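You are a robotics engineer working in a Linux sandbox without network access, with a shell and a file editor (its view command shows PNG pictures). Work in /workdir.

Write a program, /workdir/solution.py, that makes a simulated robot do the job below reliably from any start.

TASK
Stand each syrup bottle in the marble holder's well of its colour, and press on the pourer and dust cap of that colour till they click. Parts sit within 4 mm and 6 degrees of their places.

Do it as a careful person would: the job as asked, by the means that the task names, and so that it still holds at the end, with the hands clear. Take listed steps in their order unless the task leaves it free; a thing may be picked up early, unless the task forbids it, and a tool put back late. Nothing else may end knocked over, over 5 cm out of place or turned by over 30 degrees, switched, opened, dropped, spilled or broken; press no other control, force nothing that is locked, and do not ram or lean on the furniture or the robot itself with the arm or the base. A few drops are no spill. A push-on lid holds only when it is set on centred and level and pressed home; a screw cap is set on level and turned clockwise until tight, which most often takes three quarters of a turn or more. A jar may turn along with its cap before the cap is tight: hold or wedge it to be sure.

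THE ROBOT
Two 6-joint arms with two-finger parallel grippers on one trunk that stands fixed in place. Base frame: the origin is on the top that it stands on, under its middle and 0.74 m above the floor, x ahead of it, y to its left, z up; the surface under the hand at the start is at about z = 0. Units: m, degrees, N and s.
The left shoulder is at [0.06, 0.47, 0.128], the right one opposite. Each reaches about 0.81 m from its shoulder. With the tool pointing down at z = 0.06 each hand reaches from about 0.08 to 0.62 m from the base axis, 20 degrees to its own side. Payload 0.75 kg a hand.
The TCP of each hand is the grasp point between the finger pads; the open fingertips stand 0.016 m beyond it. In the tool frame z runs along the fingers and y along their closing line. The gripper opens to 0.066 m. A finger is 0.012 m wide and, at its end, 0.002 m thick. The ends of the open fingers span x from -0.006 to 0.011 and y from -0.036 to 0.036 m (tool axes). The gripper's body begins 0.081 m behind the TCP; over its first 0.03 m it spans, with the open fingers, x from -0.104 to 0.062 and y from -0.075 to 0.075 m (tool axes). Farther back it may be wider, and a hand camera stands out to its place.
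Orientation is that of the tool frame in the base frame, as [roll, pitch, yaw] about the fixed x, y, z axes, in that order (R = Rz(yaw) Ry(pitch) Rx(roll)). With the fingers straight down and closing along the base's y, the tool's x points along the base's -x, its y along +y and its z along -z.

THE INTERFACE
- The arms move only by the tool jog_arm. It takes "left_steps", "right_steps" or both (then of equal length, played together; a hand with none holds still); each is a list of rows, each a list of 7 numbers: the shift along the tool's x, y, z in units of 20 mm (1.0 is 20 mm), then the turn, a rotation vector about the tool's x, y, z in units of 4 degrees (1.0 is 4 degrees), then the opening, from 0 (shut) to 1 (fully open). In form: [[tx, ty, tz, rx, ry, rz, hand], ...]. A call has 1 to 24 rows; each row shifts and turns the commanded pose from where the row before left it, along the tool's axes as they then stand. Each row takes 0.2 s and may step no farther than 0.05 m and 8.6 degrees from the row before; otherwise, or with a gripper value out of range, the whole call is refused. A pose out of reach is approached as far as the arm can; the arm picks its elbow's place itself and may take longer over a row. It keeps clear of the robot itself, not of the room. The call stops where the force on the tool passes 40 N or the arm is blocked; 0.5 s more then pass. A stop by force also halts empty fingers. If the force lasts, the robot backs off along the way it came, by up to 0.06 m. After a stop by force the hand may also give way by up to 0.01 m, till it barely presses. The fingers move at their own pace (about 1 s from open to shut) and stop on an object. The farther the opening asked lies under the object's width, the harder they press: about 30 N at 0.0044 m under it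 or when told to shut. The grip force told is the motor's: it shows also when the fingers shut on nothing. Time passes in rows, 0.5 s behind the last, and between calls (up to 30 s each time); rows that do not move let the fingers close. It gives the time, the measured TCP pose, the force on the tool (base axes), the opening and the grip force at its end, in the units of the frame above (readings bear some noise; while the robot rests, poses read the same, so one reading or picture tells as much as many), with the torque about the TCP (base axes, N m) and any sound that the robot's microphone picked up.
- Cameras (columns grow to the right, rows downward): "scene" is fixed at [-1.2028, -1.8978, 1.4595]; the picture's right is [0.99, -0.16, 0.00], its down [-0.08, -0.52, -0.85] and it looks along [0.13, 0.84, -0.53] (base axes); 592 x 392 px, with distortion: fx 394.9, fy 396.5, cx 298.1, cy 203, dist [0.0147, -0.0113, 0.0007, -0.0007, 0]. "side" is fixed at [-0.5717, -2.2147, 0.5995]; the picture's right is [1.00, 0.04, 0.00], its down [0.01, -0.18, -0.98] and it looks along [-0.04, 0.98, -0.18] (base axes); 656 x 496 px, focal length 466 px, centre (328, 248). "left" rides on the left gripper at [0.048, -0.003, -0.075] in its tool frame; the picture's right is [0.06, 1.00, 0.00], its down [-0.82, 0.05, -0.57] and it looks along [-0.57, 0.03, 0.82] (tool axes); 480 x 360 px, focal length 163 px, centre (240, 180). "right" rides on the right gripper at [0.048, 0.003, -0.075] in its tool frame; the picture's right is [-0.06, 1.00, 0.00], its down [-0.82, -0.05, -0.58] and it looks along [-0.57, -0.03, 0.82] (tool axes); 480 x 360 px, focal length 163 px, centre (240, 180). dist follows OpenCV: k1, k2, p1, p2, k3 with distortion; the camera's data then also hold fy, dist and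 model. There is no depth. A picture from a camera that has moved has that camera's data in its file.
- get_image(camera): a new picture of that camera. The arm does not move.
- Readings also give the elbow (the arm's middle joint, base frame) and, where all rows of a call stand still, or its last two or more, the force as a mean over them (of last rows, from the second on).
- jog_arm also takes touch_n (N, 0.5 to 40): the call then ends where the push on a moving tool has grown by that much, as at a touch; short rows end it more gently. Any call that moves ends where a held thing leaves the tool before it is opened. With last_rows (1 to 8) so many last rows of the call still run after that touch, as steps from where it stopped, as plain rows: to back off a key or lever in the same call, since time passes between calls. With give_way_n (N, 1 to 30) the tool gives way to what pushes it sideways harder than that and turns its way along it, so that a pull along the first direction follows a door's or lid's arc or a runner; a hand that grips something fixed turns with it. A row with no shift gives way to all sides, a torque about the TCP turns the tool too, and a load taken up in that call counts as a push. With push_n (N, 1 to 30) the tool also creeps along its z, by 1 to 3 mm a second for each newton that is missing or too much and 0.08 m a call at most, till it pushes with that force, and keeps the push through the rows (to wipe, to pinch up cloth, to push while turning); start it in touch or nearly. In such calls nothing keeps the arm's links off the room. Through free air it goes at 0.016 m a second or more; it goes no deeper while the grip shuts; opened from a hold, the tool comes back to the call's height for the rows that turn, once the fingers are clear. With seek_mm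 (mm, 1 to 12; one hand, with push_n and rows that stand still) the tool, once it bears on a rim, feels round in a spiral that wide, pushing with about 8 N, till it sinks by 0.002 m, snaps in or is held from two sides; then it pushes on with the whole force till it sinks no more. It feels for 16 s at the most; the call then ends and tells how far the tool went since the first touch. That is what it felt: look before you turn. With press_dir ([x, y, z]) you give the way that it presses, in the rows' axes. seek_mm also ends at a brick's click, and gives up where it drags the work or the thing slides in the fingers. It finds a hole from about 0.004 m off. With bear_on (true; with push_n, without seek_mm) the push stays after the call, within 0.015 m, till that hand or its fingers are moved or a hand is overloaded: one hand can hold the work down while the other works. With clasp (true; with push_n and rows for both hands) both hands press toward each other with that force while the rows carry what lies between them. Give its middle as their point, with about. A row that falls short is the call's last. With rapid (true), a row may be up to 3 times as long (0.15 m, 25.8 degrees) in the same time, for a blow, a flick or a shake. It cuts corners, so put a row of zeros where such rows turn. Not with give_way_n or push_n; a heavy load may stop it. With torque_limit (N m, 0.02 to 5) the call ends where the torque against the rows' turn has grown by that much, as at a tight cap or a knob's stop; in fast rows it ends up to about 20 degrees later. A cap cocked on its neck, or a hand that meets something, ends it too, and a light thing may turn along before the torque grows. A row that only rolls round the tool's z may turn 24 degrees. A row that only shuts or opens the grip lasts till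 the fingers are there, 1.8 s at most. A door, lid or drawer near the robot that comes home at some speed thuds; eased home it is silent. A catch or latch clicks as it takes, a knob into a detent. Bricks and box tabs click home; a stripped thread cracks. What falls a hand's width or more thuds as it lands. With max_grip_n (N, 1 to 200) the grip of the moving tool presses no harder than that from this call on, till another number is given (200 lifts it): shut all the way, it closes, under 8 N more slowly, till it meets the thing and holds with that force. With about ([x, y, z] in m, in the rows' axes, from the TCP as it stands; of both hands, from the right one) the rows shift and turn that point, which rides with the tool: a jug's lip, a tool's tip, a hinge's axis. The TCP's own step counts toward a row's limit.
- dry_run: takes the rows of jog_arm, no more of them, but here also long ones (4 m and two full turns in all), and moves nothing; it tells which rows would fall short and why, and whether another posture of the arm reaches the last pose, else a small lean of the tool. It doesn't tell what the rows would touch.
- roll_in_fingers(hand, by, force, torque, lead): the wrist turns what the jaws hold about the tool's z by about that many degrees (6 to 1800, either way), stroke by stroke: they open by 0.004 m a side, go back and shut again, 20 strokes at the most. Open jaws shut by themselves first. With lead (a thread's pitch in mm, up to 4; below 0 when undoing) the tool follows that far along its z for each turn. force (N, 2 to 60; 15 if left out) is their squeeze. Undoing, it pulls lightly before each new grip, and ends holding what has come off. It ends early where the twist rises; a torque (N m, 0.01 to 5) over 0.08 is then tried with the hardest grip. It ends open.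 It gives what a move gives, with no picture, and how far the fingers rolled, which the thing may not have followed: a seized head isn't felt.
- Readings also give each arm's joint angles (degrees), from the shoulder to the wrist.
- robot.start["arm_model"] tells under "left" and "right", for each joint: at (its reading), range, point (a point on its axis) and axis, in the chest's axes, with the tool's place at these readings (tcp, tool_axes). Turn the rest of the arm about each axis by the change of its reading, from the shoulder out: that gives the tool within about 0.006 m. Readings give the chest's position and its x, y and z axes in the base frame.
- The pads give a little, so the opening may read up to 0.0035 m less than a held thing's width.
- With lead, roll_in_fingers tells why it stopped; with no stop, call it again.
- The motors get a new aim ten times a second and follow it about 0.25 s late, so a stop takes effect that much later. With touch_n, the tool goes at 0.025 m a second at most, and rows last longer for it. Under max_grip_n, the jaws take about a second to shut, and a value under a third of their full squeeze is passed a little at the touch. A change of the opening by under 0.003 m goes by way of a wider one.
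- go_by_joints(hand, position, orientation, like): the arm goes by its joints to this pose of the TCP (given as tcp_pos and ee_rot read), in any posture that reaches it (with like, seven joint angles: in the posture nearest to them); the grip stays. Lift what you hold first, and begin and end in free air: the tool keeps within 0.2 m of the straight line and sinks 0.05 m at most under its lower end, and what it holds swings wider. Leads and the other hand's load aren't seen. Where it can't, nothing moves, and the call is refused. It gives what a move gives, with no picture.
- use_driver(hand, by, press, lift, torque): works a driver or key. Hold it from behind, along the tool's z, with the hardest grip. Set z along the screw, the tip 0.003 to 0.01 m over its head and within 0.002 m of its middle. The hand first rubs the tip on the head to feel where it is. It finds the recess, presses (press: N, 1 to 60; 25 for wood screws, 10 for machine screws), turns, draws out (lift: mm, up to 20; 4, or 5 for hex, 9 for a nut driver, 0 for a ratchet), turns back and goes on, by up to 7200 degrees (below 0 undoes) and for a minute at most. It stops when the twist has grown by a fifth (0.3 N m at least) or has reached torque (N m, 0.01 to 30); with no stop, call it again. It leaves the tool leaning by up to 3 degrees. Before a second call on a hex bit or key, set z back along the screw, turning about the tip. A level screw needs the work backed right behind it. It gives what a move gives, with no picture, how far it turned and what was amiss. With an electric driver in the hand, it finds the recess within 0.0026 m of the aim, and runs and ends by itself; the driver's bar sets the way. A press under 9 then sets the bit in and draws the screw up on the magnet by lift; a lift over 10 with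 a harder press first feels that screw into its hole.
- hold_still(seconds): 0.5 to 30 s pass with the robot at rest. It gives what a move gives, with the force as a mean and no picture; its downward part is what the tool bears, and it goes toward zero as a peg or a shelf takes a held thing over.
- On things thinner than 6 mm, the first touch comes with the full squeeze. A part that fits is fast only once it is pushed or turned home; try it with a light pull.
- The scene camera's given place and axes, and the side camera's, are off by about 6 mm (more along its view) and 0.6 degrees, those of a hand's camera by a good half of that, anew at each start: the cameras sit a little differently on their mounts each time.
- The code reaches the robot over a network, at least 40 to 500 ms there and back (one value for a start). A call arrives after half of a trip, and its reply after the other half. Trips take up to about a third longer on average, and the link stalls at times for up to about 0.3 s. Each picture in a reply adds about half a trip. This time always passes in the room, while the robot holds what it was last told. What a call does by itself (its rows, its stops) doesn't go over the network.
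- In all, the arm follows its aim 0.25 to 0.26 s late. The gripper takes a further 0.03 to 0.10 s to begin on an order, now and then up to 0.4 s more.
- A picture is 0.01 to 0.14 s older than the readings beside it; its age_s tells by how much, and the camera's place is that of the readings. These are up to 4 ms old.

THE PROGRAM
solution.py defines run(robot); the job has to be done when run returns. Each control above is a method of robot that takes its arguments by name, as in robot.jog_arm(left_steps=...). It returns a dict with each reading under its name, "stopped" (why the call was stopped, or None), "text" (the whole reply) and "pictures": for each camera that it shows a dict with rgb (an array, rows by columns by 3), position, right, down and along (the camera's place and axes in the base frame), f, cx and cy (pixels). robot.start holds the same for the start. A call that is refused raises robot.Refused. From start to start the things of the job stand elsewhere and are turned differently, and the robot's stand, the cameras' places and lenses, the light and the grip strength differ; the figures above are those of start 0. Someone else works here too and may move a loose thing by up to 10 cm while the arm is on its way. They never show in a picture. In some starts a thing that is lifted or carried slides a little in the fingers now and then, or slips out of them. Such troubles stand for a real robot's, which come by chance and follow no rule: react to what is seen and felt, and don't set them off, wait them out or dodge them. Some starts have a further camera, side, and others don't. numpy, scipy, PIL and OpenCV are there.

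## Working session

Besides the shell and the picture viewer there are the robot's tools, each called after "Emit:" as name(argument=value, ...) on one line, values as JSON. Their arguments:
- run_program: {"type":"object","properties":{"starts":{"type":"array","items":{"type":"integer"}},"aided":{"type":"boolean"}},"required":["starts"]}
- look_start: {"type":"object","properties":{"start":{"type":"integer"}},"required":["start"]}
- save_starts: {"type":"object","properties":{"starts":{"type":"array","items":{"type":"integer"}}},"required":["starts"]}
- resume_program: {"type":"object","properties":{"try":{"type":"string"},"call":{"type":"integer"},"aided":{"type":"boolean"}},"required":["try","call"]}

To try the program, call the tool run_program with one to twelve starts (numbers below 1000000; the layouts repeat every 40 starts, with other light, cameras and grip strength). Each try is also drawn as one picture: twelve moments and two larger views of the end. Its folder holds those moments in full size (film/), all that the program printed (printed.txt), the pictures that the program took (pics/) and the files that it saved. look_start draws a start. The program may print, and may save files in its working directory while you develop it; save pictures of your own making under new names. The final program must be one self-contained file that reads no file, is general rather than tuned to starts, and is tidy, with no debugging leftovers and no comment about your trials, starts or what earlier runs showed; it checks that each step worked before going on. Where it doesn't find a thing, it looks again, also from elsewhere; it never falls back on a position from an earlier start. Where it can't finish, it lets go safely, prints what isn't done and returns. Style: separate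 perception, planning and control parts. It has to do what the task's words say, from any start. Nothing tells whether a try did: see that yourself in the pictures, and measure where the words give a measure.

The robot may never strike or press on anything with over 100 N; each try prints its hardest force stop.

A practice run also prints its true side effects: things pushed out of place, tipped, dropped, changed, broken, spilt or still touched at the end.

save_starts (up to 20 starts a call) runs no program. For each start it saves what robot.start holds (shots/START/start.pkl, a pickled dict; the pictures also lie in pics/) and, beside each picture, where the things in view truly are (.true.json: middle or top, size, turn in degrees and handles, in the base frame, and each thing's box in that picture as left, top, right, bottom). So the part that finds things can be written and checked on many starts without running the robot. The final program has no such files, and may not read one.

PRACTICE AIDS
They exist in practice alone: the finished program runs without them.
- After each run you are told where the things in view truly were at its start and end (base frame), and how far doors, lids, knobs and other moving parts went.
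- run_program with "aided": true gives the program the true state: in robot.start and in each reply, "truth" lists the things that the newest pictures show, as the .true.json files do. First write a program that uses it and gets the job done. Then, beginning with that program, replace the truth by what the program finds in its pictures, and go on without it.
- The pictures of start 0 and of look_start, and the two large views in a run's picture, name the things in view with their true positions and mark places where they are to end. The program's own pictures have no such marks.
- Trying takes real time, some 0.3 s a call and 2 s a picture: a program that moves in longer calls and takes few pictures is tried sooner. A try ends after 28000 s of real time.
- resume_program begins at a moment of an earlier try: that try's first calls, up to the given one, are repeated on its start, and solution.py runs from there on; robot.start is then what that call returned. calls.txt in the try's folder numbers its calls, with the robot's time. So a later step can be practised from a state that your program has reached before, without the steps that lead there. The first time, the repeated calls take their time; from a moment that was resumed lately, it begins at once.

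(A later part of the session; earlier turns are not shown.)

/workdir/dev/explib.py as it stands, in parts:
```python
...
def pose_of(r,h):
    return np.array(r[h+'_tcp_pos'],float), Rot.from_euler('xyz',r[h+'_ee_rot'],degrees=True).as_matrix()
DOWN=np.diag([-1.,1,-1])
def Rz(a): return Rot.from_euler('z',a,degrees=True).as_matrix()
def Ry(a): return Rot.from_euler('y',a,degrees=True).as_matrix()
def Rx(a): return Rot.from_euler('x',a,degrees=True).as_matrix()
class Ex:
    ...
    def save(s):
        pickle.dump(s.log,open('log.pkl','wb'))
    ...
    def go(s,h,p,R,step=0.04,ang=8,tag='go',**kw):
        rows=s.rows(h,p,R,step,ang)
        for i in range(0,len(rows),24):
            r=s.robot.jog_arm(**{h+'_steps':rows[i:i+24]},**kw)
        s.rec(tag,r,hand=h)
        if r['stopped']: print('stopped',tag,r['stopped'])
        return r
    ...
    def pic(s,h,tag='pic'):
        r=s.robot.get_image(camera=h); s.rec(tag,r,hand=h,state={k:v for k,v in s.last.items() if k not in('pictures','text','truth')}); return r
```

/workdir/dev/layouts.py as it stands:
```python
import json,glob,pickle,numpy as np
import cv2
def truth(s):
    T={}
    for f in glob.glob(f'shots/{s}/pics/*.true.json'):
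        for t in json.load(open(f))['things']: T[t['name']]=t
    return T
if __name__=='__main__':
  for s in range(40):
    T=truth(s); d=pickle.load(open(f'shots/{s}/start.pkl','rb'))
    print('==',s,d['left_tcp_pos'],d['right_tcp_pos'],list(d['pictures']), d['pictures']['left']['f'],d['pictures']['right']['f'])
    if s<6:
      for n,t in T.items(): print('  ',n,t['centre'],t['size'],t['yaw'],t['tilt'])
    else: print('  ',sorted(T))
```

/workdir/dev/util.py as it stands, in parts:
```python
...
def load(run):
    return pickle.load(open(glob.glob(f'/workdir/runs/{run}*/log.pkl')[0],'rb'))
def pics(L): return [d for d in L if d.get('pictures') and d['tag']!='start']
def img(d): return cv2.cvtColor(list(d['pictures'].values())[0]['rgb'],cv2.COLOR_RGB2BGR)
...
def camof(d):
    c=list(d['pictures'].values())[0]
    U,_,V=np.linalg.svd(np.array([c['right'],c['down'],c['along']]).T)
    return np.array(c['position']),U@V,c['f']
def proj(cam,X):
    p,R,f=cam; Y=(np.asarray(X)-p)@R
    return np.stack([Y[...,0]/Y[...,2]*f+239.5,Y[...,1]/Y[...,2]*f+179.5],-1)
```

View /workdir/dev/v.png

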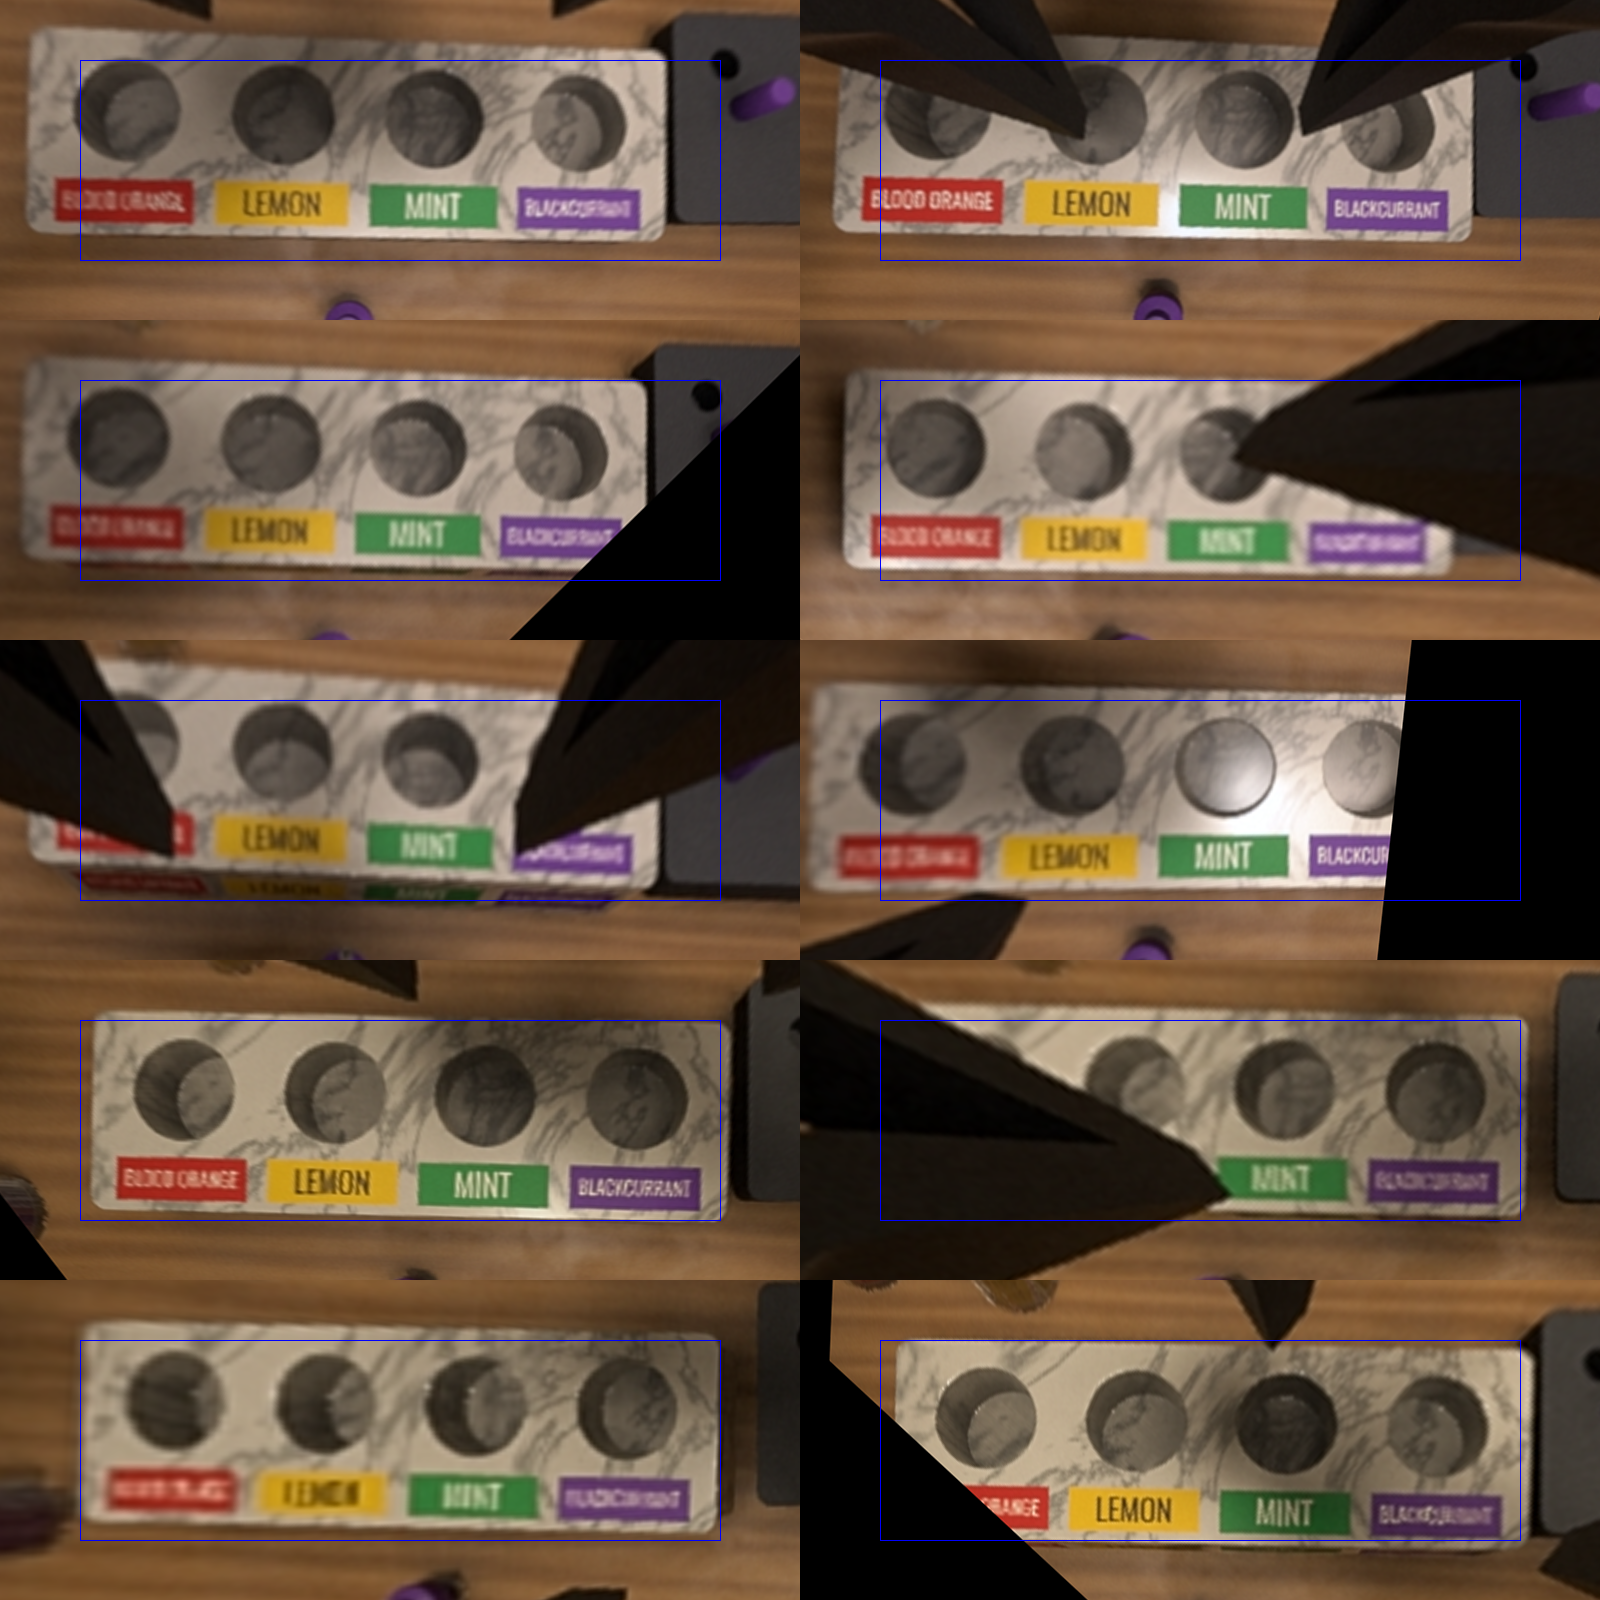

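```bash
cd /workdir/dev; cat > hfit.py <<'E'
from util import *
from scipy.optimize import least_squares
from scipy.ndimage import map_coordinates, gaussian_filter1d
# params: pitch, wellv, wellr, labv, labw, labh, L, W
PAR=np.array([.076,.012,.025,-.033,.066,.021,.32,.1])
def model(par):
    pit,wv,wr,lv,lw,lh,Lx,W=par; P=[];N=[];K=[]
    def seg(a,b,n,cnt,k):
        for t in (np.arange(cnt)+.5)/cnt: P.append(np.array(a)*(1-t)+np.array(b)*t);N.append(n);K.append(k)
    for i in range(4):
        c=(i-1.5)*pit
        for a in np.arange(24)*np.pi/12: n=np.array([np.cos(a),np.sin(a)]);P.append([c,wv]+wr*n);N.append(n);K.append(0)
        for s in(-1,1):
            seg([c-lw*.45,lv+s*lh/2],[c+lw*.45,lv+s*lh/2],[0,s],10,1)
            seg([c+s*lw/2,lv-lh*.35],[c+s*lw/2,lv+lh*.35],[s,0],4,1)
    for s in(-1,1):
        seg([-.15,s*W/2],[.15,s*W/2],[0,s],40,2);seg([s*Lx/2,-.04],[s*Lx/2,.04],[s,0],14,2)
    z=np.zeros((len(P),1))
    return np.hstack([P,z]),np.hstack([N,z]),np.array(K)
def toW(X,h,z=.042):
    a=h[2];R=np.array([[np.cos(a),-np.sin(a),0],[np.sin(a),np.cos(a),0],[0,0,1]]);return X@R.T+[h[0],h[1],z]
def feats(rgb):
    f=rgb.astype(np.float32)
    lum=f.mean(2); ch=f.max(2)-f.min(2)
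    return [lum,-ch,-f[...,2]],lum
def edges(F,cam,h,par,rng):
    X,N,K=model(par);x=proj(cam,toW(X,h));T=np.cross(N,[0,0,1])
    t=proj(cam,toW(X+1e-4*T,h))-x;n=np.stack([t[:,1],-t[:,0]],1);n/=np.linalg.norm(n,axis=1)[:,None]
    n*=np.sign(((proj(cam,toW(X+1e-4*N,h))-x)*n).sum(1))[:,None]
    s=np.arange(-rng-2,rng+2.01,.25);q=x[:,None]+s[None,:,None]*n[:,None]
    pr=np.zeros(q.shape[:2])
    for k in range(3): pr[K==k]=map_coordinates(F[0][k],[q[K==k,:,1],q[K==k,:,0]],order=1,mode='nearest')
    lum=map_coordinates(F[1],[q[...,1],q[...,0]],order=1,mode='nearest')
    g=gaussian_filter1d(pr,2.5,axis=1,order=1)*4
    gg=g[:,8:-8]*np.exp(-.5*(s[8:-8]/rng/1.2)**2);j=gg.argmax(1)+8;i=np.arange(len(j))
    a,b,c=g[i,j-1],g[i,j],g[i,j+1];d=np.clip(.5*(a-c)/np.minimum(a-2*b+c,-1e-6),-1,1)
    off=s[j]+d*.25
    ok=(b>4)&(j>8)&(j<len(s)-9)&(x[:,0]>3)&(x[:,0]<476)&(x[:,1]>3)&(x[:,1]<356)&(lum.min(1)>30)
    return x+off[:,None]*n,n,ok
def pert(cam,v): return cam[0]+v[:3],Rot.from_rotvec(v[3:]).as_matrix()@cam[1],cam[2]
def fit(rgb,cam,h,par=PAR):
    F=feats(rgb)
    # coarse: shift on label chroma
    X,N,K=model(par);best=None
    ch=cv2.GaussianBlur(-F[0][1],(0,0),1);bl=cv2.GaussianBlur(F[1],(0,0),1);b2=cv2.GaussianBlur(-F[0][2],(0,0),1)
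    for dx in np.arange(-.03,.031,.003):
      for dy in np.arange(-.03,.031,.003):
        c=pert(cam,np.array([dx,dy,0,0,0,0]))
        xi=proj(c,toW(X-.003*N,h));xo=proj(c,toW(X+.003*N,h))
        sc=0
        for k,im,sg in((0,bl,-1),(1,ch,1),(2,b2,1)):
            m=K==k;sc+=np.clip(sg*(map_coordinates(im,xi[m,::-1].T,order=0,mode='nearest')-map_coordinates(im,xo[m,::-1].T,order=0,mode='nearest')),-30,30).sum()
        if best is None or sc>best[0]: best=(sc,c)
    cam=best[1]
    for rng in(5,4,3,2,2):
        e,n,ok=edges(F,cam,h,par,rng)
        r=least_squares(lambda v:np.r_[((proj(pert(cam,v),toW(X,h))-e)*n).sum(1)[ok],v[:3]/.05,v[3:]/.1],np.zeros(6),loss='cauchy',f_scale=rng/5)
        cam=pert(cam,r.x)
    return cam,(e,n,ok),r.fun[:-6]
if __name__=='__main__':
    L=load('005');P=[p for p in pics(L) if p['tag']=='holder'];h=np.array([.299,.029,np.radians(-91)])
    par=PAR.copy()
    for it in range(2):
        R=[fit(list(p['pictures'].values())[0]['rgb'],camof(p),h,par) for p in P]
        def res(v):
            pp=np.r_[v[:6],.32,v[6]];X=toW(model(pp)[0],h);o=[]
            for i,(c,(e,n,ok),_) in enumerate(R):
                c=pert(c,v[8+6*i:14+6*i]);o.append(((proj((c[0],c[1],v[7]),X)-e)*n).sum(1)[ok])
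            return np.concatenate(o)
        r=least_squares(res,np.r_[par[:6],par[7],163.1,np.zeros(6*len(R))],loss='cauchy',f_scale=.3,x_scale='jac',max_nfev=15)
        print(r.x[:7]*1000,r.x[7]);par=np.r_[r.x[:6],.32,r.x[6]]
    for p,(c,e,f) in zip(P,R):
        c0=camof(p);hd=p['hand'];t=np.array(p['state'][hd+'_tcp_pos']);D=c[1]@c0[1].T
        print(hd,t,len(f),'%.2f'%np.median(abs(f)),'dcam',(c[0]-c0[0])*1000,'dtcp',(c[0]+D@(t-c0[0])-t)*1000,'rot',Rot.from_matrix(D).as_rotvec(degrees=True),Rot.from_matrix(c0[1].T@c[1]).as_rotvec(degrees=True))
E
time python3 hfit.py
```

```text
[ 75.91  10.75  25.31 -33.98  64.52  20.61 100.51] 163.0431233187097
[ 75.92  10.76  25.33 -34.    64.49  20.61 100.55] 163.16834190913247
left [0.3  0.03 0.2 ] 302 0.15 dcam [-17.07  -5.17   2.4 ] dtcp [-15.5   -9.68   3.33] rot [-3.81 -1.21  0.57] [-1.   -2.84 -2.69]
left [0.31 0.03 0.12] 256 0.19 dcam [-15.87  -6.09   2.58] dtcp [-13.65 -10.32   3.01] rot [-3.15 -1.51  1.44] [-1.28 -2.72 -2.28]
left [0.31 0.03 0.11] 245 0.17 dcam [-15.42  -5.67   2.91] dtcp [-13.36  -9.99   2.95] rot [-2.89 -1.36  1.76] [-1.15 -2.77 -2.07]
left [0.25 0.1  0.25] 291 0.15 dcam [-12.97  -8.97   4.86] dtcp [-12.4  -13.65   3.13] rot [-3.82 -0.68  0.57] [ 2.13 -2.33 -2.33]
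left [0.3  0.15 0.25] 256 0.14 dcam [-16.75  -0.16  -2.05] dtcp [-13.69  -4.54   1.45] rot [-3.75 -2.15  0.59] [-3.96 -1.09 -1.46]
left [0.25 0.2  0.22] 301 0.19 dcam [-12.86   0.27  -2.45] dtcp [-9.36 -4.33  0.95] rot [-3.66 -2.24  0.74] [-3.81  2.05  0.53]
left [0.2  0.05 0.2 ] 218 0.17 dcam [-15.66  -4.66   5.02] dtcp [-15.75  -9.9    4.88] rot [-4.25  0.06  0.38] [ 0.31 -3.24 -2.76]
left [0.33 0.03 0.2 ] 263 0.18 dcam [-11.35  -9.11   7.02] dtcp [ -9.99 -14.4    4.  ] rot [-4.   -1.38  0.61] [ 3.79 -1.17 -1.58]
left [0.3  0.1  0.29] 305 0.15 dcam [-15.42  -3.02   1.2 ] dtcp [-13.8   -7.57   2.09] rot [-3.7  -1.22  0.49] [-0.99 -2.82 -2.55]
left [0.2  0.25 0.28] 310 0.26 dcam [-13.34  -0.25  -5.14] dtcp [-10.84  -4.9   -1.5 ] rot [-3.86 -1.6   0.6 ] [-4.1  -0.33 -0.97]
left [0.15 0.1  0.22] 242 0.22 dcam [-15.78  -3.51   3.03] dtcp [-15.95  -8.46   3.92] rot [-4.09  0.23  0.46] [-0.97 -2.97 -2.68]
right [ 0.3  -0.05  0.2 ] 290 0.19 dcam [-1.67  3.55  1.92] dtcp [-1.4   4.41  2.07] rot [-0.1  -0.16  1.16] [-0.17  0.59 -1.  ]
right [ 0.25 -0.1   0.25] 181 0.16 dcam [-0.62 -0.72  2.12] dtcp [-1.77  0.67  2.05] rot [0.34 0.36 1.36] [ 0.08  1.18 -0.85]
right [ 0.3  -0.15  0.22] 305 0.16 dcam [-6.07 -1.7   1.95] dtcp [-5.95 -1.67  1.97] rot [-0.04 -0.81  1.11] [-0.01 -0.04 -1.37]
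right [ 0.25 -0.02  0.2 ] 246 0.20 dcam [2.49 2.96 2.17] dtcp [2.88 3.91 1.94] rot [0.16 0.22 1.18] [ 0.27  0.66 -0.98]
right [0.2  0.   0.15] 163 0.14 dcam [-1.07  4.03  1.52] dtcp [-0.91  4.9   1.61] rot [ 0.03 -0.1   0.97] [-0.09  0.59 -0.77]
right [ 0.15 -0.2   0.2 ] 312 0.19 dcam [-2.54  0.34  0.92] dtcp [-3.53  1.02  0.93] rot [0.09 0.12 1.16] [-0.02  0.79 -0.86]
real	0m16.065s
user	0m19.628s
sys	0m0.290s
```

```bash
cd /workdir; cat > dev/e2.py <<'E'
def run(robot):
    x=Ex(robot)
    try:
        T={t['name']:t for t in x.truth}; H=np.array(T['marble bottle holder']['centre'])
        rng=np.random.default_rng(1)
        x.go('left',[0.3,0.45,0.3],DOWN); x.go('right',[0.3,-0.45,0.3],DOWN)
        for h,sg in(('left',1),('right',-1)):
            base=np.array([H[0]-0.01,H[1]+sg*0.07,0.23])
            for d in ([0,0,.03],[0,0,-.03],[.03,0,0],[-.03,0,0],[0,.03,0],[0,-.03,0]):
                x.go(h,base+d,DOWN); x.go(h,base,DOWN); x.pic(h,'holder')
            n=0
            while n<16:
                p=np.array([rng.uniform(.1,.4),sg*rng.uniform(-.05,.36),rng.uniform(.19,.32)])
                d=H-p; dist=np.hypot(*d[:2])
                if np.hypot(p[0]-.06,p[1]-sg*.47)>.48 or np.hypot(p[0]-.06,p[1]-sg*.47)<.2 or np.hypot(p[0],p[1])<.2: continue
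                yaw=rng.uniform(-130,60)*sg; R=Rz(yaw)@DOWN@Ry(rng.uniform(-10,20))@Rx(rng.uniform(-12,12))
                c=R.T@(H-p)-[.048,0,-.075]; al=c@[-.57,0,.82]; u=c[1]/al*163; v=c@[-.82,0,-.57]/al*163
                if al<=0 or abs(u)>150 or v>-25 or v<-130: continue
                x.go(h,p,R); x.pic(h,'holder'); n+=1
            x.go(h,[0.3,sg*0.45,0.3],DOWN)
    finally: x.save()
E
cat dev/explib.py dev/e2.py > solution.py
```

```text
(no output)
```

Emit:
run_program(starts=[0,3,29], aided=true)

```text
start 0: the program ran to its end; ended at 117 s after 104 calls; force stops 0; side effects: none; picture: runs/006_start0/film.png
truly, at the start (base frame, m): marble bottle holder middle [0.299, 0.029, 0.021], turned -91.0 degrees; blood orange syrup bottle middle [0.426, 0.234, 0.063], turned -146.0 degrees; lemon syrup bottle middle [0.413, 0.145, 0.063], turned 68.0 degrees; mint syrup bottle middle [0.426, 0.404, 0.063], turned 124.0 degrees; blackcurrant syrup bottle middle [0.248, 0.28, 0.063], turned 36.0 degrees; red pourer middle [0.183, -0.377, 0.031], turned 19.0 degrees; red dust cap middle [0.288, -0.294, 0.04], turned 90.0 degrees; yellow pourer middle [0.285, -0.465, 0.031], turned 133.0 degrees; yellow dust cap middle [0.343, -0.327, 0.04], turned 35.0 degrees; green pourer middle [0.148, 0.029, 0.031], turned -144.0 degrees; green dust cap middle [0.332, -0.243, 0.04], turned -87.0 degrees; purple pourer middle [0.202, 0.036, 0.031], turned 22.0 degrees; purple dust cap middle [0.323, -0.187, 0.04], turned 11.0 degrees; pourer stand middle [0.318, -0.265, 0.013], turned -90.0 degrees; syrup leaflet middle [0.592, 0.041, 0.133], turned -89.0 degrees
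truly, at the end (base frame, m): marble bottle holder middle [0.299, 0.029, 0.021], turned -91.0 degrees; blood orange syrup bottle middle [0.426, 0.234, 0.063], turned -146.0 degrees; lemon syrup bottle middle [0.413, 0.145, 0.063], turned 68.0 degrees; mint syrup bottle middle [0.426, 0.404, 0.063], turned 124.0 degrees; blackcurrant syrup bottle middle [0.248, 0.28, 0.063], turned 36.0 degrees; red pourer middle [0.183, -0.377, 0.031], turned 19.0 degrees; red dust cap middle [0.288, -0.294, 0.04], turned 90.0 degrees; yellow pourer middle [0.285, -0.465, 0.031], turned 133.0 degrees; yellow dust cap middle [0.343, -0.327, 0.04], turned 35.0 degrees; green pourer middle [0.148, 0.029, 0.031], turned -144.0 degrees; green dust cap middle [0.332, -0.243, 0.04], turned -87.0 degrees; purple pourer middle [0.202, 0.036, 0.031], turned 22.0 degrees; purple dust cap middle [0.323, -0.187, 0.04], turned 11.0 degrees; pourer stand middle [0.318, -0.265, 0.013], turned -90.0 degrees

start 3: the program ran to its end; ended at 153 s after 104 calls; force stops 0; side effects: none; picture: runs/006_start3/film.png
truly, at the start (base frame, m): marble bottle holder middle [0.289, 0.063, 0.021], turned -91.0 degrees; blood orange syrup bottle middle [0.273, 0.464, 0.063], turned -33.0 degrees; lemon syrup bottle middle [0.132, 0.156, 0.063], turned 116.0 degrees; mint syrup bottle middle [0.487, 0.33, 0.063], turned 144.0 degrees; blackcurrant syrup bottle middle [0.24, 0.333, 0.063], turned -9.0 degrees; red pourer middle [0.361, -0.483, 0.031], turned -69.0 degrees; red dust cap middle [0.289, -0.301, 0.04], turned 90.0 degrees; yellow pourer middle [0.133, -0.205, 0.031], turned -130.0 degrees; yellow dust cap middle [0.327, -0.264, 0.04], turned 22.0 degrees; green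 pourer middle [0.411, 0.026, 0.031], turned 173.0 degrees; green dust cap middle [0.294, -0.177, 0.04], turned 120.0 degrees; purple pourer middle [0.499, -0.383, 0.031], turned 107.0 degrees; purple dust cap middle [0.289, -0.359, 0.04], turned 90.0 degrees; pourer stand middle [0.319, -0.272, 0.013], turned -90.0 degrees; syrup leaflet middle [0.578, -0.085, 0.133], turned -92.0 degrees
truly, at the end (base frame, m): marble bottle holder middle [0.289, 0.063, 0.021], turned -91.0 degrees; blood orange syrup bottle middle [0.273, 0.464, 0.063], turned -33.0 degrees; lemon syrup bottle middle [0.132, 0.156, 0.063], turned 116.0 degrees; mint syrup bottle middle [0.487, 0.33, 0.063], turned 144.0 degrees; blackcurrant syrup bottle middle [0.24, 0.333, 0.063], turned -9.0 degrees; red pourer middle [0.361, -0.483, 0.031], turned -69.0 degrees; red dust cap middle [0.289, -0.301, 0.04], turned 90.0 degrees; yellow pourer middle [0.133, -0.205, 0.031], turned -130.0 degrees; yellow dust cap middle [0.327, -0.264, 0.04], turned 22.0 degrees; green pourer middle [0.411, 0.026, 0.031], turned 173.0 degrees; green dust cap middle [0.294, -0.177, 0.04], turned 120.0 degrees; purple pourer middle [0.499, -0.383, 0.031], turned 107.0 degrees; purple dust cap middle [0.289, -0.359, 0.04], turned 90.0 degrees; pourer stand middle [0.319, -0.272, 0.013], turned -90.0 degrees

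start 29: the program ran to its end; ended at 159 s after 104 calls; force stops 0; side effects: none; picture: runs/006_start29/film.png
truly, at the start (base frame, m): marble bottle holder middle [0.289, 0.0, 0.021], turned -89.0 degrees; blood orange syrup bottle middle [0.428, 0.234, 0.063], turned -179.0 degrees; lemon syrup bottle middle [0.145, 0.051, 0.063], turned -10.0 degrees; mint syrup bottle middle [0.326, 0.418, 0.063], turned 93.0 degrees; blackcurrant syrup bottle middle [0.269, 0.332, 0.063], turned -114.0 degrees; red pourer middle [0.172, -0.392, 0.031], turned -127.0 degrees; red dust cap middle [0.366, -0.249, 0.04], turned -178.0 degrees; yellow pourer middle [0.365, -0.496, 0.013], turned -7.0 degrees; yellow dust cap middle [0.332, -0.214, 0.04], turned 84.0 degrees; green pourer middle [0.241, -0.216, 0.031], turned -120.0 degrees; green dust cap middle [0.4, -0.348, 0.04], turned -66.0 degrees; purple pourer middle [0.387, -0.142, 0.031], turned 104.0 degrees; purple dust cap middle [0.308, -0.374, 0.04], turned -26.0 degrees; pourer stand middle [0.353, -0.304, 0.013], turned -96.0 degrees; syrup leaflet middle [0.601, 0.023, 0.133], turned -87.0 degrees
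truly, at the end (base frame, m): marble bottle holder middle [0.289, 0.0, 0.021], turned -89.0 degrees; blood orange syrup bottle middle [0.428, 0.234, 0.063], turned -179.0 degrees; lemon syrup bottle middle [0.145, 0.051, 0.063], turned -10.0 degrees; mint syrup bottle middle [0.326, 0.418, 0.063], turned 93.0 degrees; blackcurrant syrup bottle middle [0.269, 0.332, 0.063], turned -114.0 degrees; red pourer middle [0.172, -0.392, 0.031], turned -127.0 degrees; red dust cap middle [0.366, -0.249, 0.04], turned -178.0 degrees; yellow pourer middle [0.365, -0.496, 0.013], turned -7.0 degrees; yellow dust cap middle [0.332, -0.214, 0.04], turned 84.0 degrees; green pourer middle [0.241, -0.216, 0.031], turned -120.0 degrees; green dust cap middle [0.4, -0.348, 0.04], turned -66.0 degrees; purple pourer middle [0.387, -0.142, 0.031], turned 104.0 degrees; purple dust cap middle [0.308, -0.374, 0.04], turned -26.0 degrees; pourer stand middle [0.353, -0.304, 0.013], turned -96.0 degrees
```

```bash
ls /workdir/runs
```

```text
002_start1
004_start0
005_start0
006_start0
006_start29
006_start3
```

```bash
cd /workdir; python3 - <<'E'
import sys; sys.path.insert(0,'dev')
from layouts import *
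keys=set()
for s in range(40):
    T=truth(s)
    for n,t in T.items():
        keys|=set(t)
        z={'bottle':.063,'pourer':.031,'cap':.04,'holder':.021,'stand':.013,'leaflet':.133}[n.split()[-1]]
        if t['tilt'] or abs(t['centre'][2]-z)>.0015: print(s,n,t['centre'],t['size'],t['yaw'],t['tilt'],t['foot_top_z'])
print(keys)
print({(n.split()[-1],tuple(t['size'])) for s in range(40) for n,t in truth(s).items()})
print({tuple(pickle.load(open(f'shots/{s}/start.pkl','rb'))['arm_model'][h]['point'][1]) for s in range(40) for h in('left','right')})
E
cd dev; cat > kin.py <<'E'
from util import *
class Kin:
    def __init__(s,m,chest=np.array([0,0,.1281])):
        k=[0,1,3,4,5,6]
        s.at=np.radians(np.array(m['at'])[k]);s.pt=np.array(m['point'])[k]+chest;a=np.array(m['axis'])[k];s.ax=a/np.linalg.norm(a,axis=1)[:,None]
        s.tcp=np.array(m['tcp'])+chest;U,_,V=np.linalg.svd(np.array(m['tool_axes']).T);s.R=U@V
    def fk(s,q):
        R=np.eye(3);t=np.zeros(3);P=[];A=[]
        for i in range(6):
            P.append(R@s.pt[i]+t);A.append(R@s.ax[i])
            Ri=Rot.from_rotvec(s.ax[i]*(q[i]-s.at[i])).as_matrix();t=t+R@(s.pt[i]-Ri@s.pt[i]);R=R@Ri
        return R@s.tcp+t,R@s.R,np.array(P),np.array(A)
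    def ik(s,p,R,q):
        q=q.copy()
        for _ in range(20):
            p0,R0,P,A=s.fk(q);J=np.vstack([np.cross(A,p-P).T,A.T]);e=np.r_[p-p0,Rot.from_matrix(R@R0.T).as_rotvec()]
            q+=np.linalg.solve(J,e)
            if abs(e).max()<1e-7:break
        return q
def qof(st,h): return np.radians(np.array(st[h+'_joint angles'])[[0,1,3,4,5,6]])
E
cat > cal1.py <<'E'
from hfit import *
import hfit
par=np.array([.076,.0108,.0253,-.034,.0645,.0206,.32,.1005])
out={}
for run in('006_start0','006_start3','006_start29'):
    L=load(run);t={t['name']:t for t in L[0]['truth']}['marble bottle holder'];h=np.r_[t['centre'][:2],np.radians(t['yaw'])]
    o=[]
    for i,p in enumerate(L):
        if p['tag']!='holder':continue
        c,e,f=fit(list(p['pictures'].values())[0]['rgb'],camof(p),h,par)
        o.append(dict(hand=p['hand'],state=p['state'],cam0=camof(p),cam=c,e=e,f=f,cmd=p['cmd'][p['hand']]))
        c0=camof(p);hd=p['hand'];t=np.array(p['state'][hd+'_tcp_pos']);D=c[1]@c0[1].T
        if len([x for x in o if x['hand']==hd])<=6:print(hd,len(f),'%.2f'%np.median(abs(f)),'dtcp',(c[0]+D@(t-c0[0])-t)*1000,'rot',Rot.from_matrix(D).as_rotvec(degrees=True))
    out[run]=(o,h,L[0]['arm_model'])
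pickle.dump(out,open('cal1.pkl','wb'))
E
python3 cal1.py
```

```text
7 purple pourer [0.448, -0.294, 0.013] [0.027, 0.027, 0.062] -90.0 90 [-0.005, 0.032]
13 red pourer [0.367, -0.298, 0.013] [0.027, 0.027, 0.062] 93.0 90 [-0.003, 0.029]
20 red pourer [0.277, -0.069, 0.013] [0.027, 0.027, 0.062] -175.0 90 [-0.005, 0.032]
28 green pourer [0.327, -0.035, 0.013] [0.027, 0.027, 0.062] 90.0 90 [-0.005, 0.032]
29 yellow pourer [0.365, -0.496, 0.013] [0.027, 0.027, 0.062] -7.0 90 [-0.003, 0.029]
31 green pourer [0.364, -0.133, 0.013] [0.027, 0.027, 0.062] -168.0 90 [-0.005, 0.032]
{'name', 'size', 'foot_top_z', 'box', 'yaw', 'tilt', 'centre'}
{('bottle', (0.048, 0.048, 0.125)), ('pourer', (0.027, 0.027, 0.062)), ('stand', (0.235, 0.12, 0.026)), ('leaflet', (0.42, 0.193, 0.265)), ('cap', (0.016, 0.016, 0.027)), ('holder', (0.32, 0.1, 0.042))}
{(0.06, -0.47, 0.0), (0.06, 0.47, 0.0)}
left 314 0.17 dtcp [-15.22 -10.06   2.85] rot [-3.54 -1.53  0.61]
left 308 0.17 dtcp [-15.    -9.9    2.25] rot [-3.58 -1.55  0.64]
left 312 0.17 dtcp [-15.13  -9.59   2.55] rot [-3.64 -1.57  0.61]
left 313 0.16 dtcp [-14.58 -10.15   2.37] rot [-3.6  -1.44  0.6 ]
left 311 0.17 dtcp [-14.45  -9.76   2.34] rot [-3.62 -1.42  0.61]
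left 305 0.17 dtcp [-14.59 -10.05   2.67] rot [-3.63 -1.39  0.62]
right 282 0.19 dtcp [-0.98  4.73  2.48] rot [-0.15  0.    1.12]
right 294 0.18 dtcp [-1.19  4.44  2.62] rot [-0.13 -0.    1.1 ]
right 293 0.19 dtcp [-1.48  4.27  2.45] rot [-0.03 -0.12  1.14]
right 285 0.15 dtcp [-1.76  4.65  2.42] rot [-0.11 -0.21  1.1 ]
right 281 0.16 dtcp [-0.65  4.77  3.16] rot [-0.17  0.09  1.12]
right 286 0.17 dtcp [-1.35  4.78  2.66] rot [-0.14 -0.04  1.11]
left 299 0.25 dtcp [ 4.48  4.54 -0.99] rot [ 2.03 -0.3   0.11]
left 292 0.26 dtcp [ 4.17  4.24 -1.35] rot [ 1.95 -0.45  0.08]
left 295 0.24 dtcp [ 3.92  4.37 -1.27] rot [ 1.97 -0.55  0.09]
left 293 0.27 dtcp [ 4.05  4.68 -1.68] rot [ 1.92 -0.5   0.08]
left 302 0.25 dtcp [ 4.31  4.69 -1.32] rot [ 1.96 -0.32  0.08]
left 297 0.26 dtcp [ 4.57  4.96 -1.51] rot [ 1.89 -0.35  0.08]
right 133 0.92 dtcp [-10.85 -20.86 -10.3 ] rot [ 1.6  -1.14  2.26]
right 178 0.16 dtcp [-6.26 -2.94 -8.94] rot [-3.44 -2.57  4.58]
right 173 0.74 dtcp [-25.05   3.66  10.15] rot [-7.05 -4.46  1.64]
right 177 0.63 dtcp [-24.16  -2.21  -8.27] rot [-3.8  -5.53  2.  ]
right 180 0.62 dtcp [-22.71  -2.5   -7.55] rot [-3.56 -4.99  2.02]
right 301 0.15 dtcp [-2.75 -3.28 -7.65] rot [-3.52 -1.81  4.98]
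left 306 0.19 dtcp [-2.33  2.77 -0.26] rot [ 0.64 -0.97 -2.71]
left 304 0.21 dtcp [-2.47  2.47 -0.43] rot [ 0.64 -0.97 -2.72]
left 302 0.20 dtcp [-2.7   2.58 -0.45] rot [ 0.58 -1.07 -2.72]
left 308 0.20 dtcp [-2.29  3.1  -0.53] rot [ 0.62 -1.01 -2.72]
left 305 0.20 dtcp [-2.45  2.87 -0.6 ] rot [ 0.64 -1.04 -2.73]
left 304 0.20 dtcp [-2.99  2.36 -0.08] rot [ 0.67 -1.11 -2.74]
right 277 0.19 dtcp [-0.89 -3.98  8.96] rot [-2.38 -1.93 -2.77]
right 261 0.17 dtcp [-0.23 -4.13  8.88] rot [-2.36 -1.82 -2.73]
right 271 0.17 dtcp [-0.88 -3.93  8.89] rot [-2.37 -1.92 -2.75]
right 274 0.16 dtcp [-0.43 -4.04  8.75] rot [-2.35 -1.83 -2.78]
right 267 0.16 dtcp [-0.45 -4.17  8.63] rot [-2.32 -1.87 -2.76]
right 273 0.16 dtcp [-0.96 -4.11  8.91] rot [-2.35 -1.91 -2.77]
```

```bash
cd /workdir/dev; cat > cal2.py <<'E'
from hfit import *
from kin import *
D=pickle.load(open('cal1.pkl','rb'))
par=np.array([.076,.0108,.0253,-.034,.0645,.0206,.32,.1005])
X0=model(par)[0]
def torque(P,A,t):
    pts=[(.5*(P[1]+P[2]),1,.8),(P[3],2,.7),(P[4],3,.4),(.5*(P[5]+t),5,.9)]
    tau=np.zeros(6)
    for c,j,m in pts:
        for i in range(j+1): tau[i]+=A[i]@np.cross(c-P[i],[0,0,-9.81*m])
    return tau
for run,(o,h,am) in D.items():
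  for hd in('left','right'):
    K=Kin(am[hd]);O=[x for x in o if x['hand']==hd and len(x['f'])>150 and np.median(abs(x['f']))<.33]
    fe=[]
    for x in O:
        x['q']=qof(x['state'],hd);x['fk']=K.fk(x['q']);x['tau']=torque(x['fk'][2],x['fk'][3],x['fk'][0]);fe.append(x['fk'][0]-x['state'][hd+'_tcp_pos'])
    print(run,hd,len(O),'fk err',np.abs(fe).max(0)*1000)
    def cam(x,v,mode):
        dq=v[:6]+v[12:18]*x['tau']
        p1,R1,_,_=K.fk(x['q']+dq);p0,R0=x['fk'][:2];c0=x['cam0']
        lp=R0.T@(c0[0]-p0)+v[6:9];lR=R0.T@c0[1]@Rot.from_rotvec(v[9:12]).as_matrix()
        c=(p1+R1@lp,R1@lR,163.1)
        Rb=Rot.from_rotvec(v[21:24]).as_matrix();b=K.pt[0]
        return (Rb@(c[0]-b)+b+v[18:21],Rb@c[1],163.1)
    for mode,sig in(('off',[.05]*6+[.004]*3+[.008]*3+[1e-7]*6+[.001,.001,1e-6]+[1e-6,1e-6,.005]),('off+sag',[.05]*6+[.004]*3+[.008]*3+[.02]*6+[.001,.001,1e-6]+[1e-6,1e-6,.005]),('all',[.05]*6+[.004]*3+[.008]*3+[.02]*6+[.005]*3+[.01]*3)):
        sig=np.array(sig)
        def res(u):
            v=u*sig
            return np.concatenate([((proj(cam(x,v,mode),toW(X0,h))-x['e'][0])*x['e'][1]).sum(1)[x['e'][2]] for x in O]+[u])
        r=least_squares(res,np.zeros(24),loss='soft_l1',f_scale=.5);v=r.x*sig
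        dp=np.array([cam(x,v,mode)[0]-x['cam'][0] for x in O]);dr=np.array([Rot.from_matrix(cam(x,v,mode)[1]@x['cam'][1].T).as_rotvec(degrees=True) for x in O])
        print('  %-8s'%mode,'%.3f'%np.median(abs(r.fun[:-24])),'vs %.3f'%np.median(abs(np.concatenate([x['f'] for x in O]))),dp.std(0)*1000,dr.std(0),'dq',np.degrees(v[:6]),'mount',v[6:9]*1000,np.degrees(v[9:12]))
        if mode!='off':print('       sag',np.degrees(v[12:18]),'base',v[18:21]*1000,np.degrees(v[21:]))
E
python3 cal2.py
```

```text
006_start0 left 22 fk err [0.55 0.4  0.77]
  off      0.205 vs 0.162 [2.03 1.67 1.66] [0.25 0.37 0.13] dq [-0.22 -0.12 -0.65  0.56 -3.03  0.44] mount [ 6.29 -0.65  1.76] [-0.04  0.15  0.07]
  off+sag  0.205 vs 0.162 [1.96 1.47 1.52] [0.22 0.34 0.13] dq [-0.16 -0.27 -0.58  0.55 -2.94  0.61] mount [ 5.87 -0.69  3.51] [0.08 0.12 0.2 ]
       sag [-0.   -0.   -0.03  0.43  0.27  0.  ] base [-14.86   0.66  -0.  ] [-0.  0.  0.]
  all      0.198 vs 0.162 [1.8  1.26 1.39] [0.2  0.33 0.12] dq [-0.1  -0.63 -1.47  0.52 -2.75  0.58] mount [ 6.04 -0.67 -4.21] [0.03 0.14 0.15]
       sag [-0.   -0.    0.11 -0.33 -0.62  0.  ] base [-14.19   0.33  -8.19] [0.15 0.47 0.  ]
006_start0 right 22 fk err [0.48 0.47 0.46]
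  off      0.184 vs 0.152 [1.63 1.06 1.07] [0.22 0.28 0.06] dq [-0.09 -0.23 -0.09 -0.12  0.18 -1.26] mount [1.19 4.1  0.55] [0.08 0.03 0.  ]
  off+sag  0.183 vs 0.152 [1.57 1.   1.09] [0.2  0.27 0.06] dq [-0.08 -0.24 -0.05 -0.13  0.12 -1.26] mount [1.04 4.36 0.09] [ 0.11 -0.01 -0.02]
       sag [-0.    0.    0.   -0.08 -0.01 -0.  ] base [-0.59  0.91  0.  ] [-0. -0. -0.]
  all      0.188 vs 0.152 [1.57 1.02 1.06] [0.2  0.27 0.06] dq [-0.09 -0.19 -0.08 -0.13  0.12 -1.24] mount [0.95 4.23 0.47] [ 0.12  0.02 -0.03]
       sag [ 0.   -0.    0.   -0.05  0.02 -0.  ] base [-0.84  0.94  0.16] [-0.05 -0.18 -0.  ]
006_start3 left 19 fk err [0.43 0.36 0.53]
  off      0.271 vs 0.241 [1.88 0.72 0.99] [0.11 0.43 0.09] dq [ 0.41  0.04 -0.3  -0.98  1.9   0.35] mount [-2.73 -0.29  2.4 ] [-0.03  0.2   0.07]
  off+sag  0.268 vs 0.241 [2.01 0.77 0.94] [0.14 0.45 0.09] dq [ 0.36  0.08 -0.77 -1.02  2.08  0.35] mount [-2.99 -0.32  4.63] [0.03 0.19 0.12]
       sag [ 0.   -0.01  0.03  0.42  0.35 -0.  ] base [ 4.68 -0.68 -0.  ] [ 0. -0. -0.]
  all      0.269 vs 0.241 [1.97 0.64 0.91] [0.12 0.44 0.08] dq [ 0.41 -0.35 -0.65 -1.05  2.16  0.38] mount [-2.89 -0.2   1.84] [0.01 0.18 0.08]
       sag [ 0.    0.    0.02  0.09  0.05 -0.  ] base [ 5.14 -1.13 -4.23] [ 0.14 -0.08 -0.02]
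006_start3 right 17 fk err [0.48 0.41 0.72]
  off      0.246 vs 0.152 [ 4.39 28.62  1.82] [0.23 0.68 0.15] dq [ 0.7   0.66 -0.1  -2.32  1.69 -4.8 ] mount [4.63 0.62 3.42] [-0.04 -0.04 -0.2 ]
  off+sag  0.282 vs 0.152 [ 5.29 28.54  1.83] [0.2  0.86 0.18] dq [ 0.88  0.27  2.05 -2.54  0.66 -4.79] mount [ 3.79 -1.25 -3.36] [0.08 0.14 0.01]
       sag [-0.    0.04 -0.14 -0.63 -1.1  -0.01] base [5.27 1.97 0.  ] [-0.   -0.    0.01]
  all      0.270 vs 0.152 [ 4.79 28.4   0.86] [0.2  0.8  0.18] dq [ 0.83 -0.72  2.23 -2.44  0.81 -4.75] mount [ 4.06 -1.89 -3.25] [0.05 0.26 0.07]
       sag [-0.    0.04 -0.17 -0.71 -1.08 -0.01] base [ 5.38  2.14 -1.66] [-0.99 -0.49  0.03]
006_start29 left 20 fk err [0.66 0.44 0.75]
  off      0.205 vs 0.179 [2.18 1.15 0.83] [0.18 0.36 0.06] dq [ 0.13  0.11 -0.25 -1.07  0.5  -2.49] mount [1.02 1.69 0.34] [ 0.15 -0.21  0.16]
  off+sag  0.205 vs 0.179 [2.08 1.   0.77] [0.16 0.35 0.06] dq [ 0.18 -0.21 -0.19 -1.06  0.46 -2.43] mount [0.68 1.44 0.95] [ 0.22 -0.16  0.21]
       sag [ 0.    0.01  0.02  0.17 -0.01 -0.  ] base [-1.28 -1.52 -0.  ] [ 0. -0. -0.]
  all      0.203 vs 0.179 [2.1  0.87 0.63] [0.14 0.35 0.05] dq [ 0.19 -0.01 -0.51 -1.05  0.53 -2.43] mount [ 0.7   1.39 -2.08] [ 0.21 -0.15  0.2 ]
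       sag [-0.    0.01  0.07 -0.11 -0.36 -0.  ] base [-1.2  -1.51 -4.75] [-0.14 -0.39 -0.01]
006_start29 right 20 fk err [0.52 0.32 0.44]
  off      0.193 vs 0.162 [2.34 1.42 1.04] [0.26 0.48 0.08] dq [ 0.84  0.16 -0.13 -2.13  1.41  3.16] mount [ 4.34 -1.71 -8.59] [-0.3  -0.09  0.13]
  off+sag  0.189 vs 0.162 [2.42 1.44 1.08] [0.26 0.49 0.08] dq [ 0.85  0.35  0.15 -2.17  1.35  3.2 ] mount [ 4.3  -1.95 -9.71] [-0.3  -0.04  0.12]
       sag [ 0.   -0.01 -0.05 -0.14 -0.07 -0.  ] base [5.56 0.66 0.  ] [-0.   -0.    0.01]
  all      0.192 vs 0.162 [2.35 1.37 0.93] [0.25 0.48 0.08] dq [ 0.82  0.18  0.12 -2.12  1.32  3.11] mount [ 4.07 -2.04 -8.34] [-0.24 -0.06  0.22]
       sag [ 0.   -0.01 -0.03 -0.01  0.01 -0.  ] base [5.61 0.81 1.36] [-0.24 -0.21  0.03]
```

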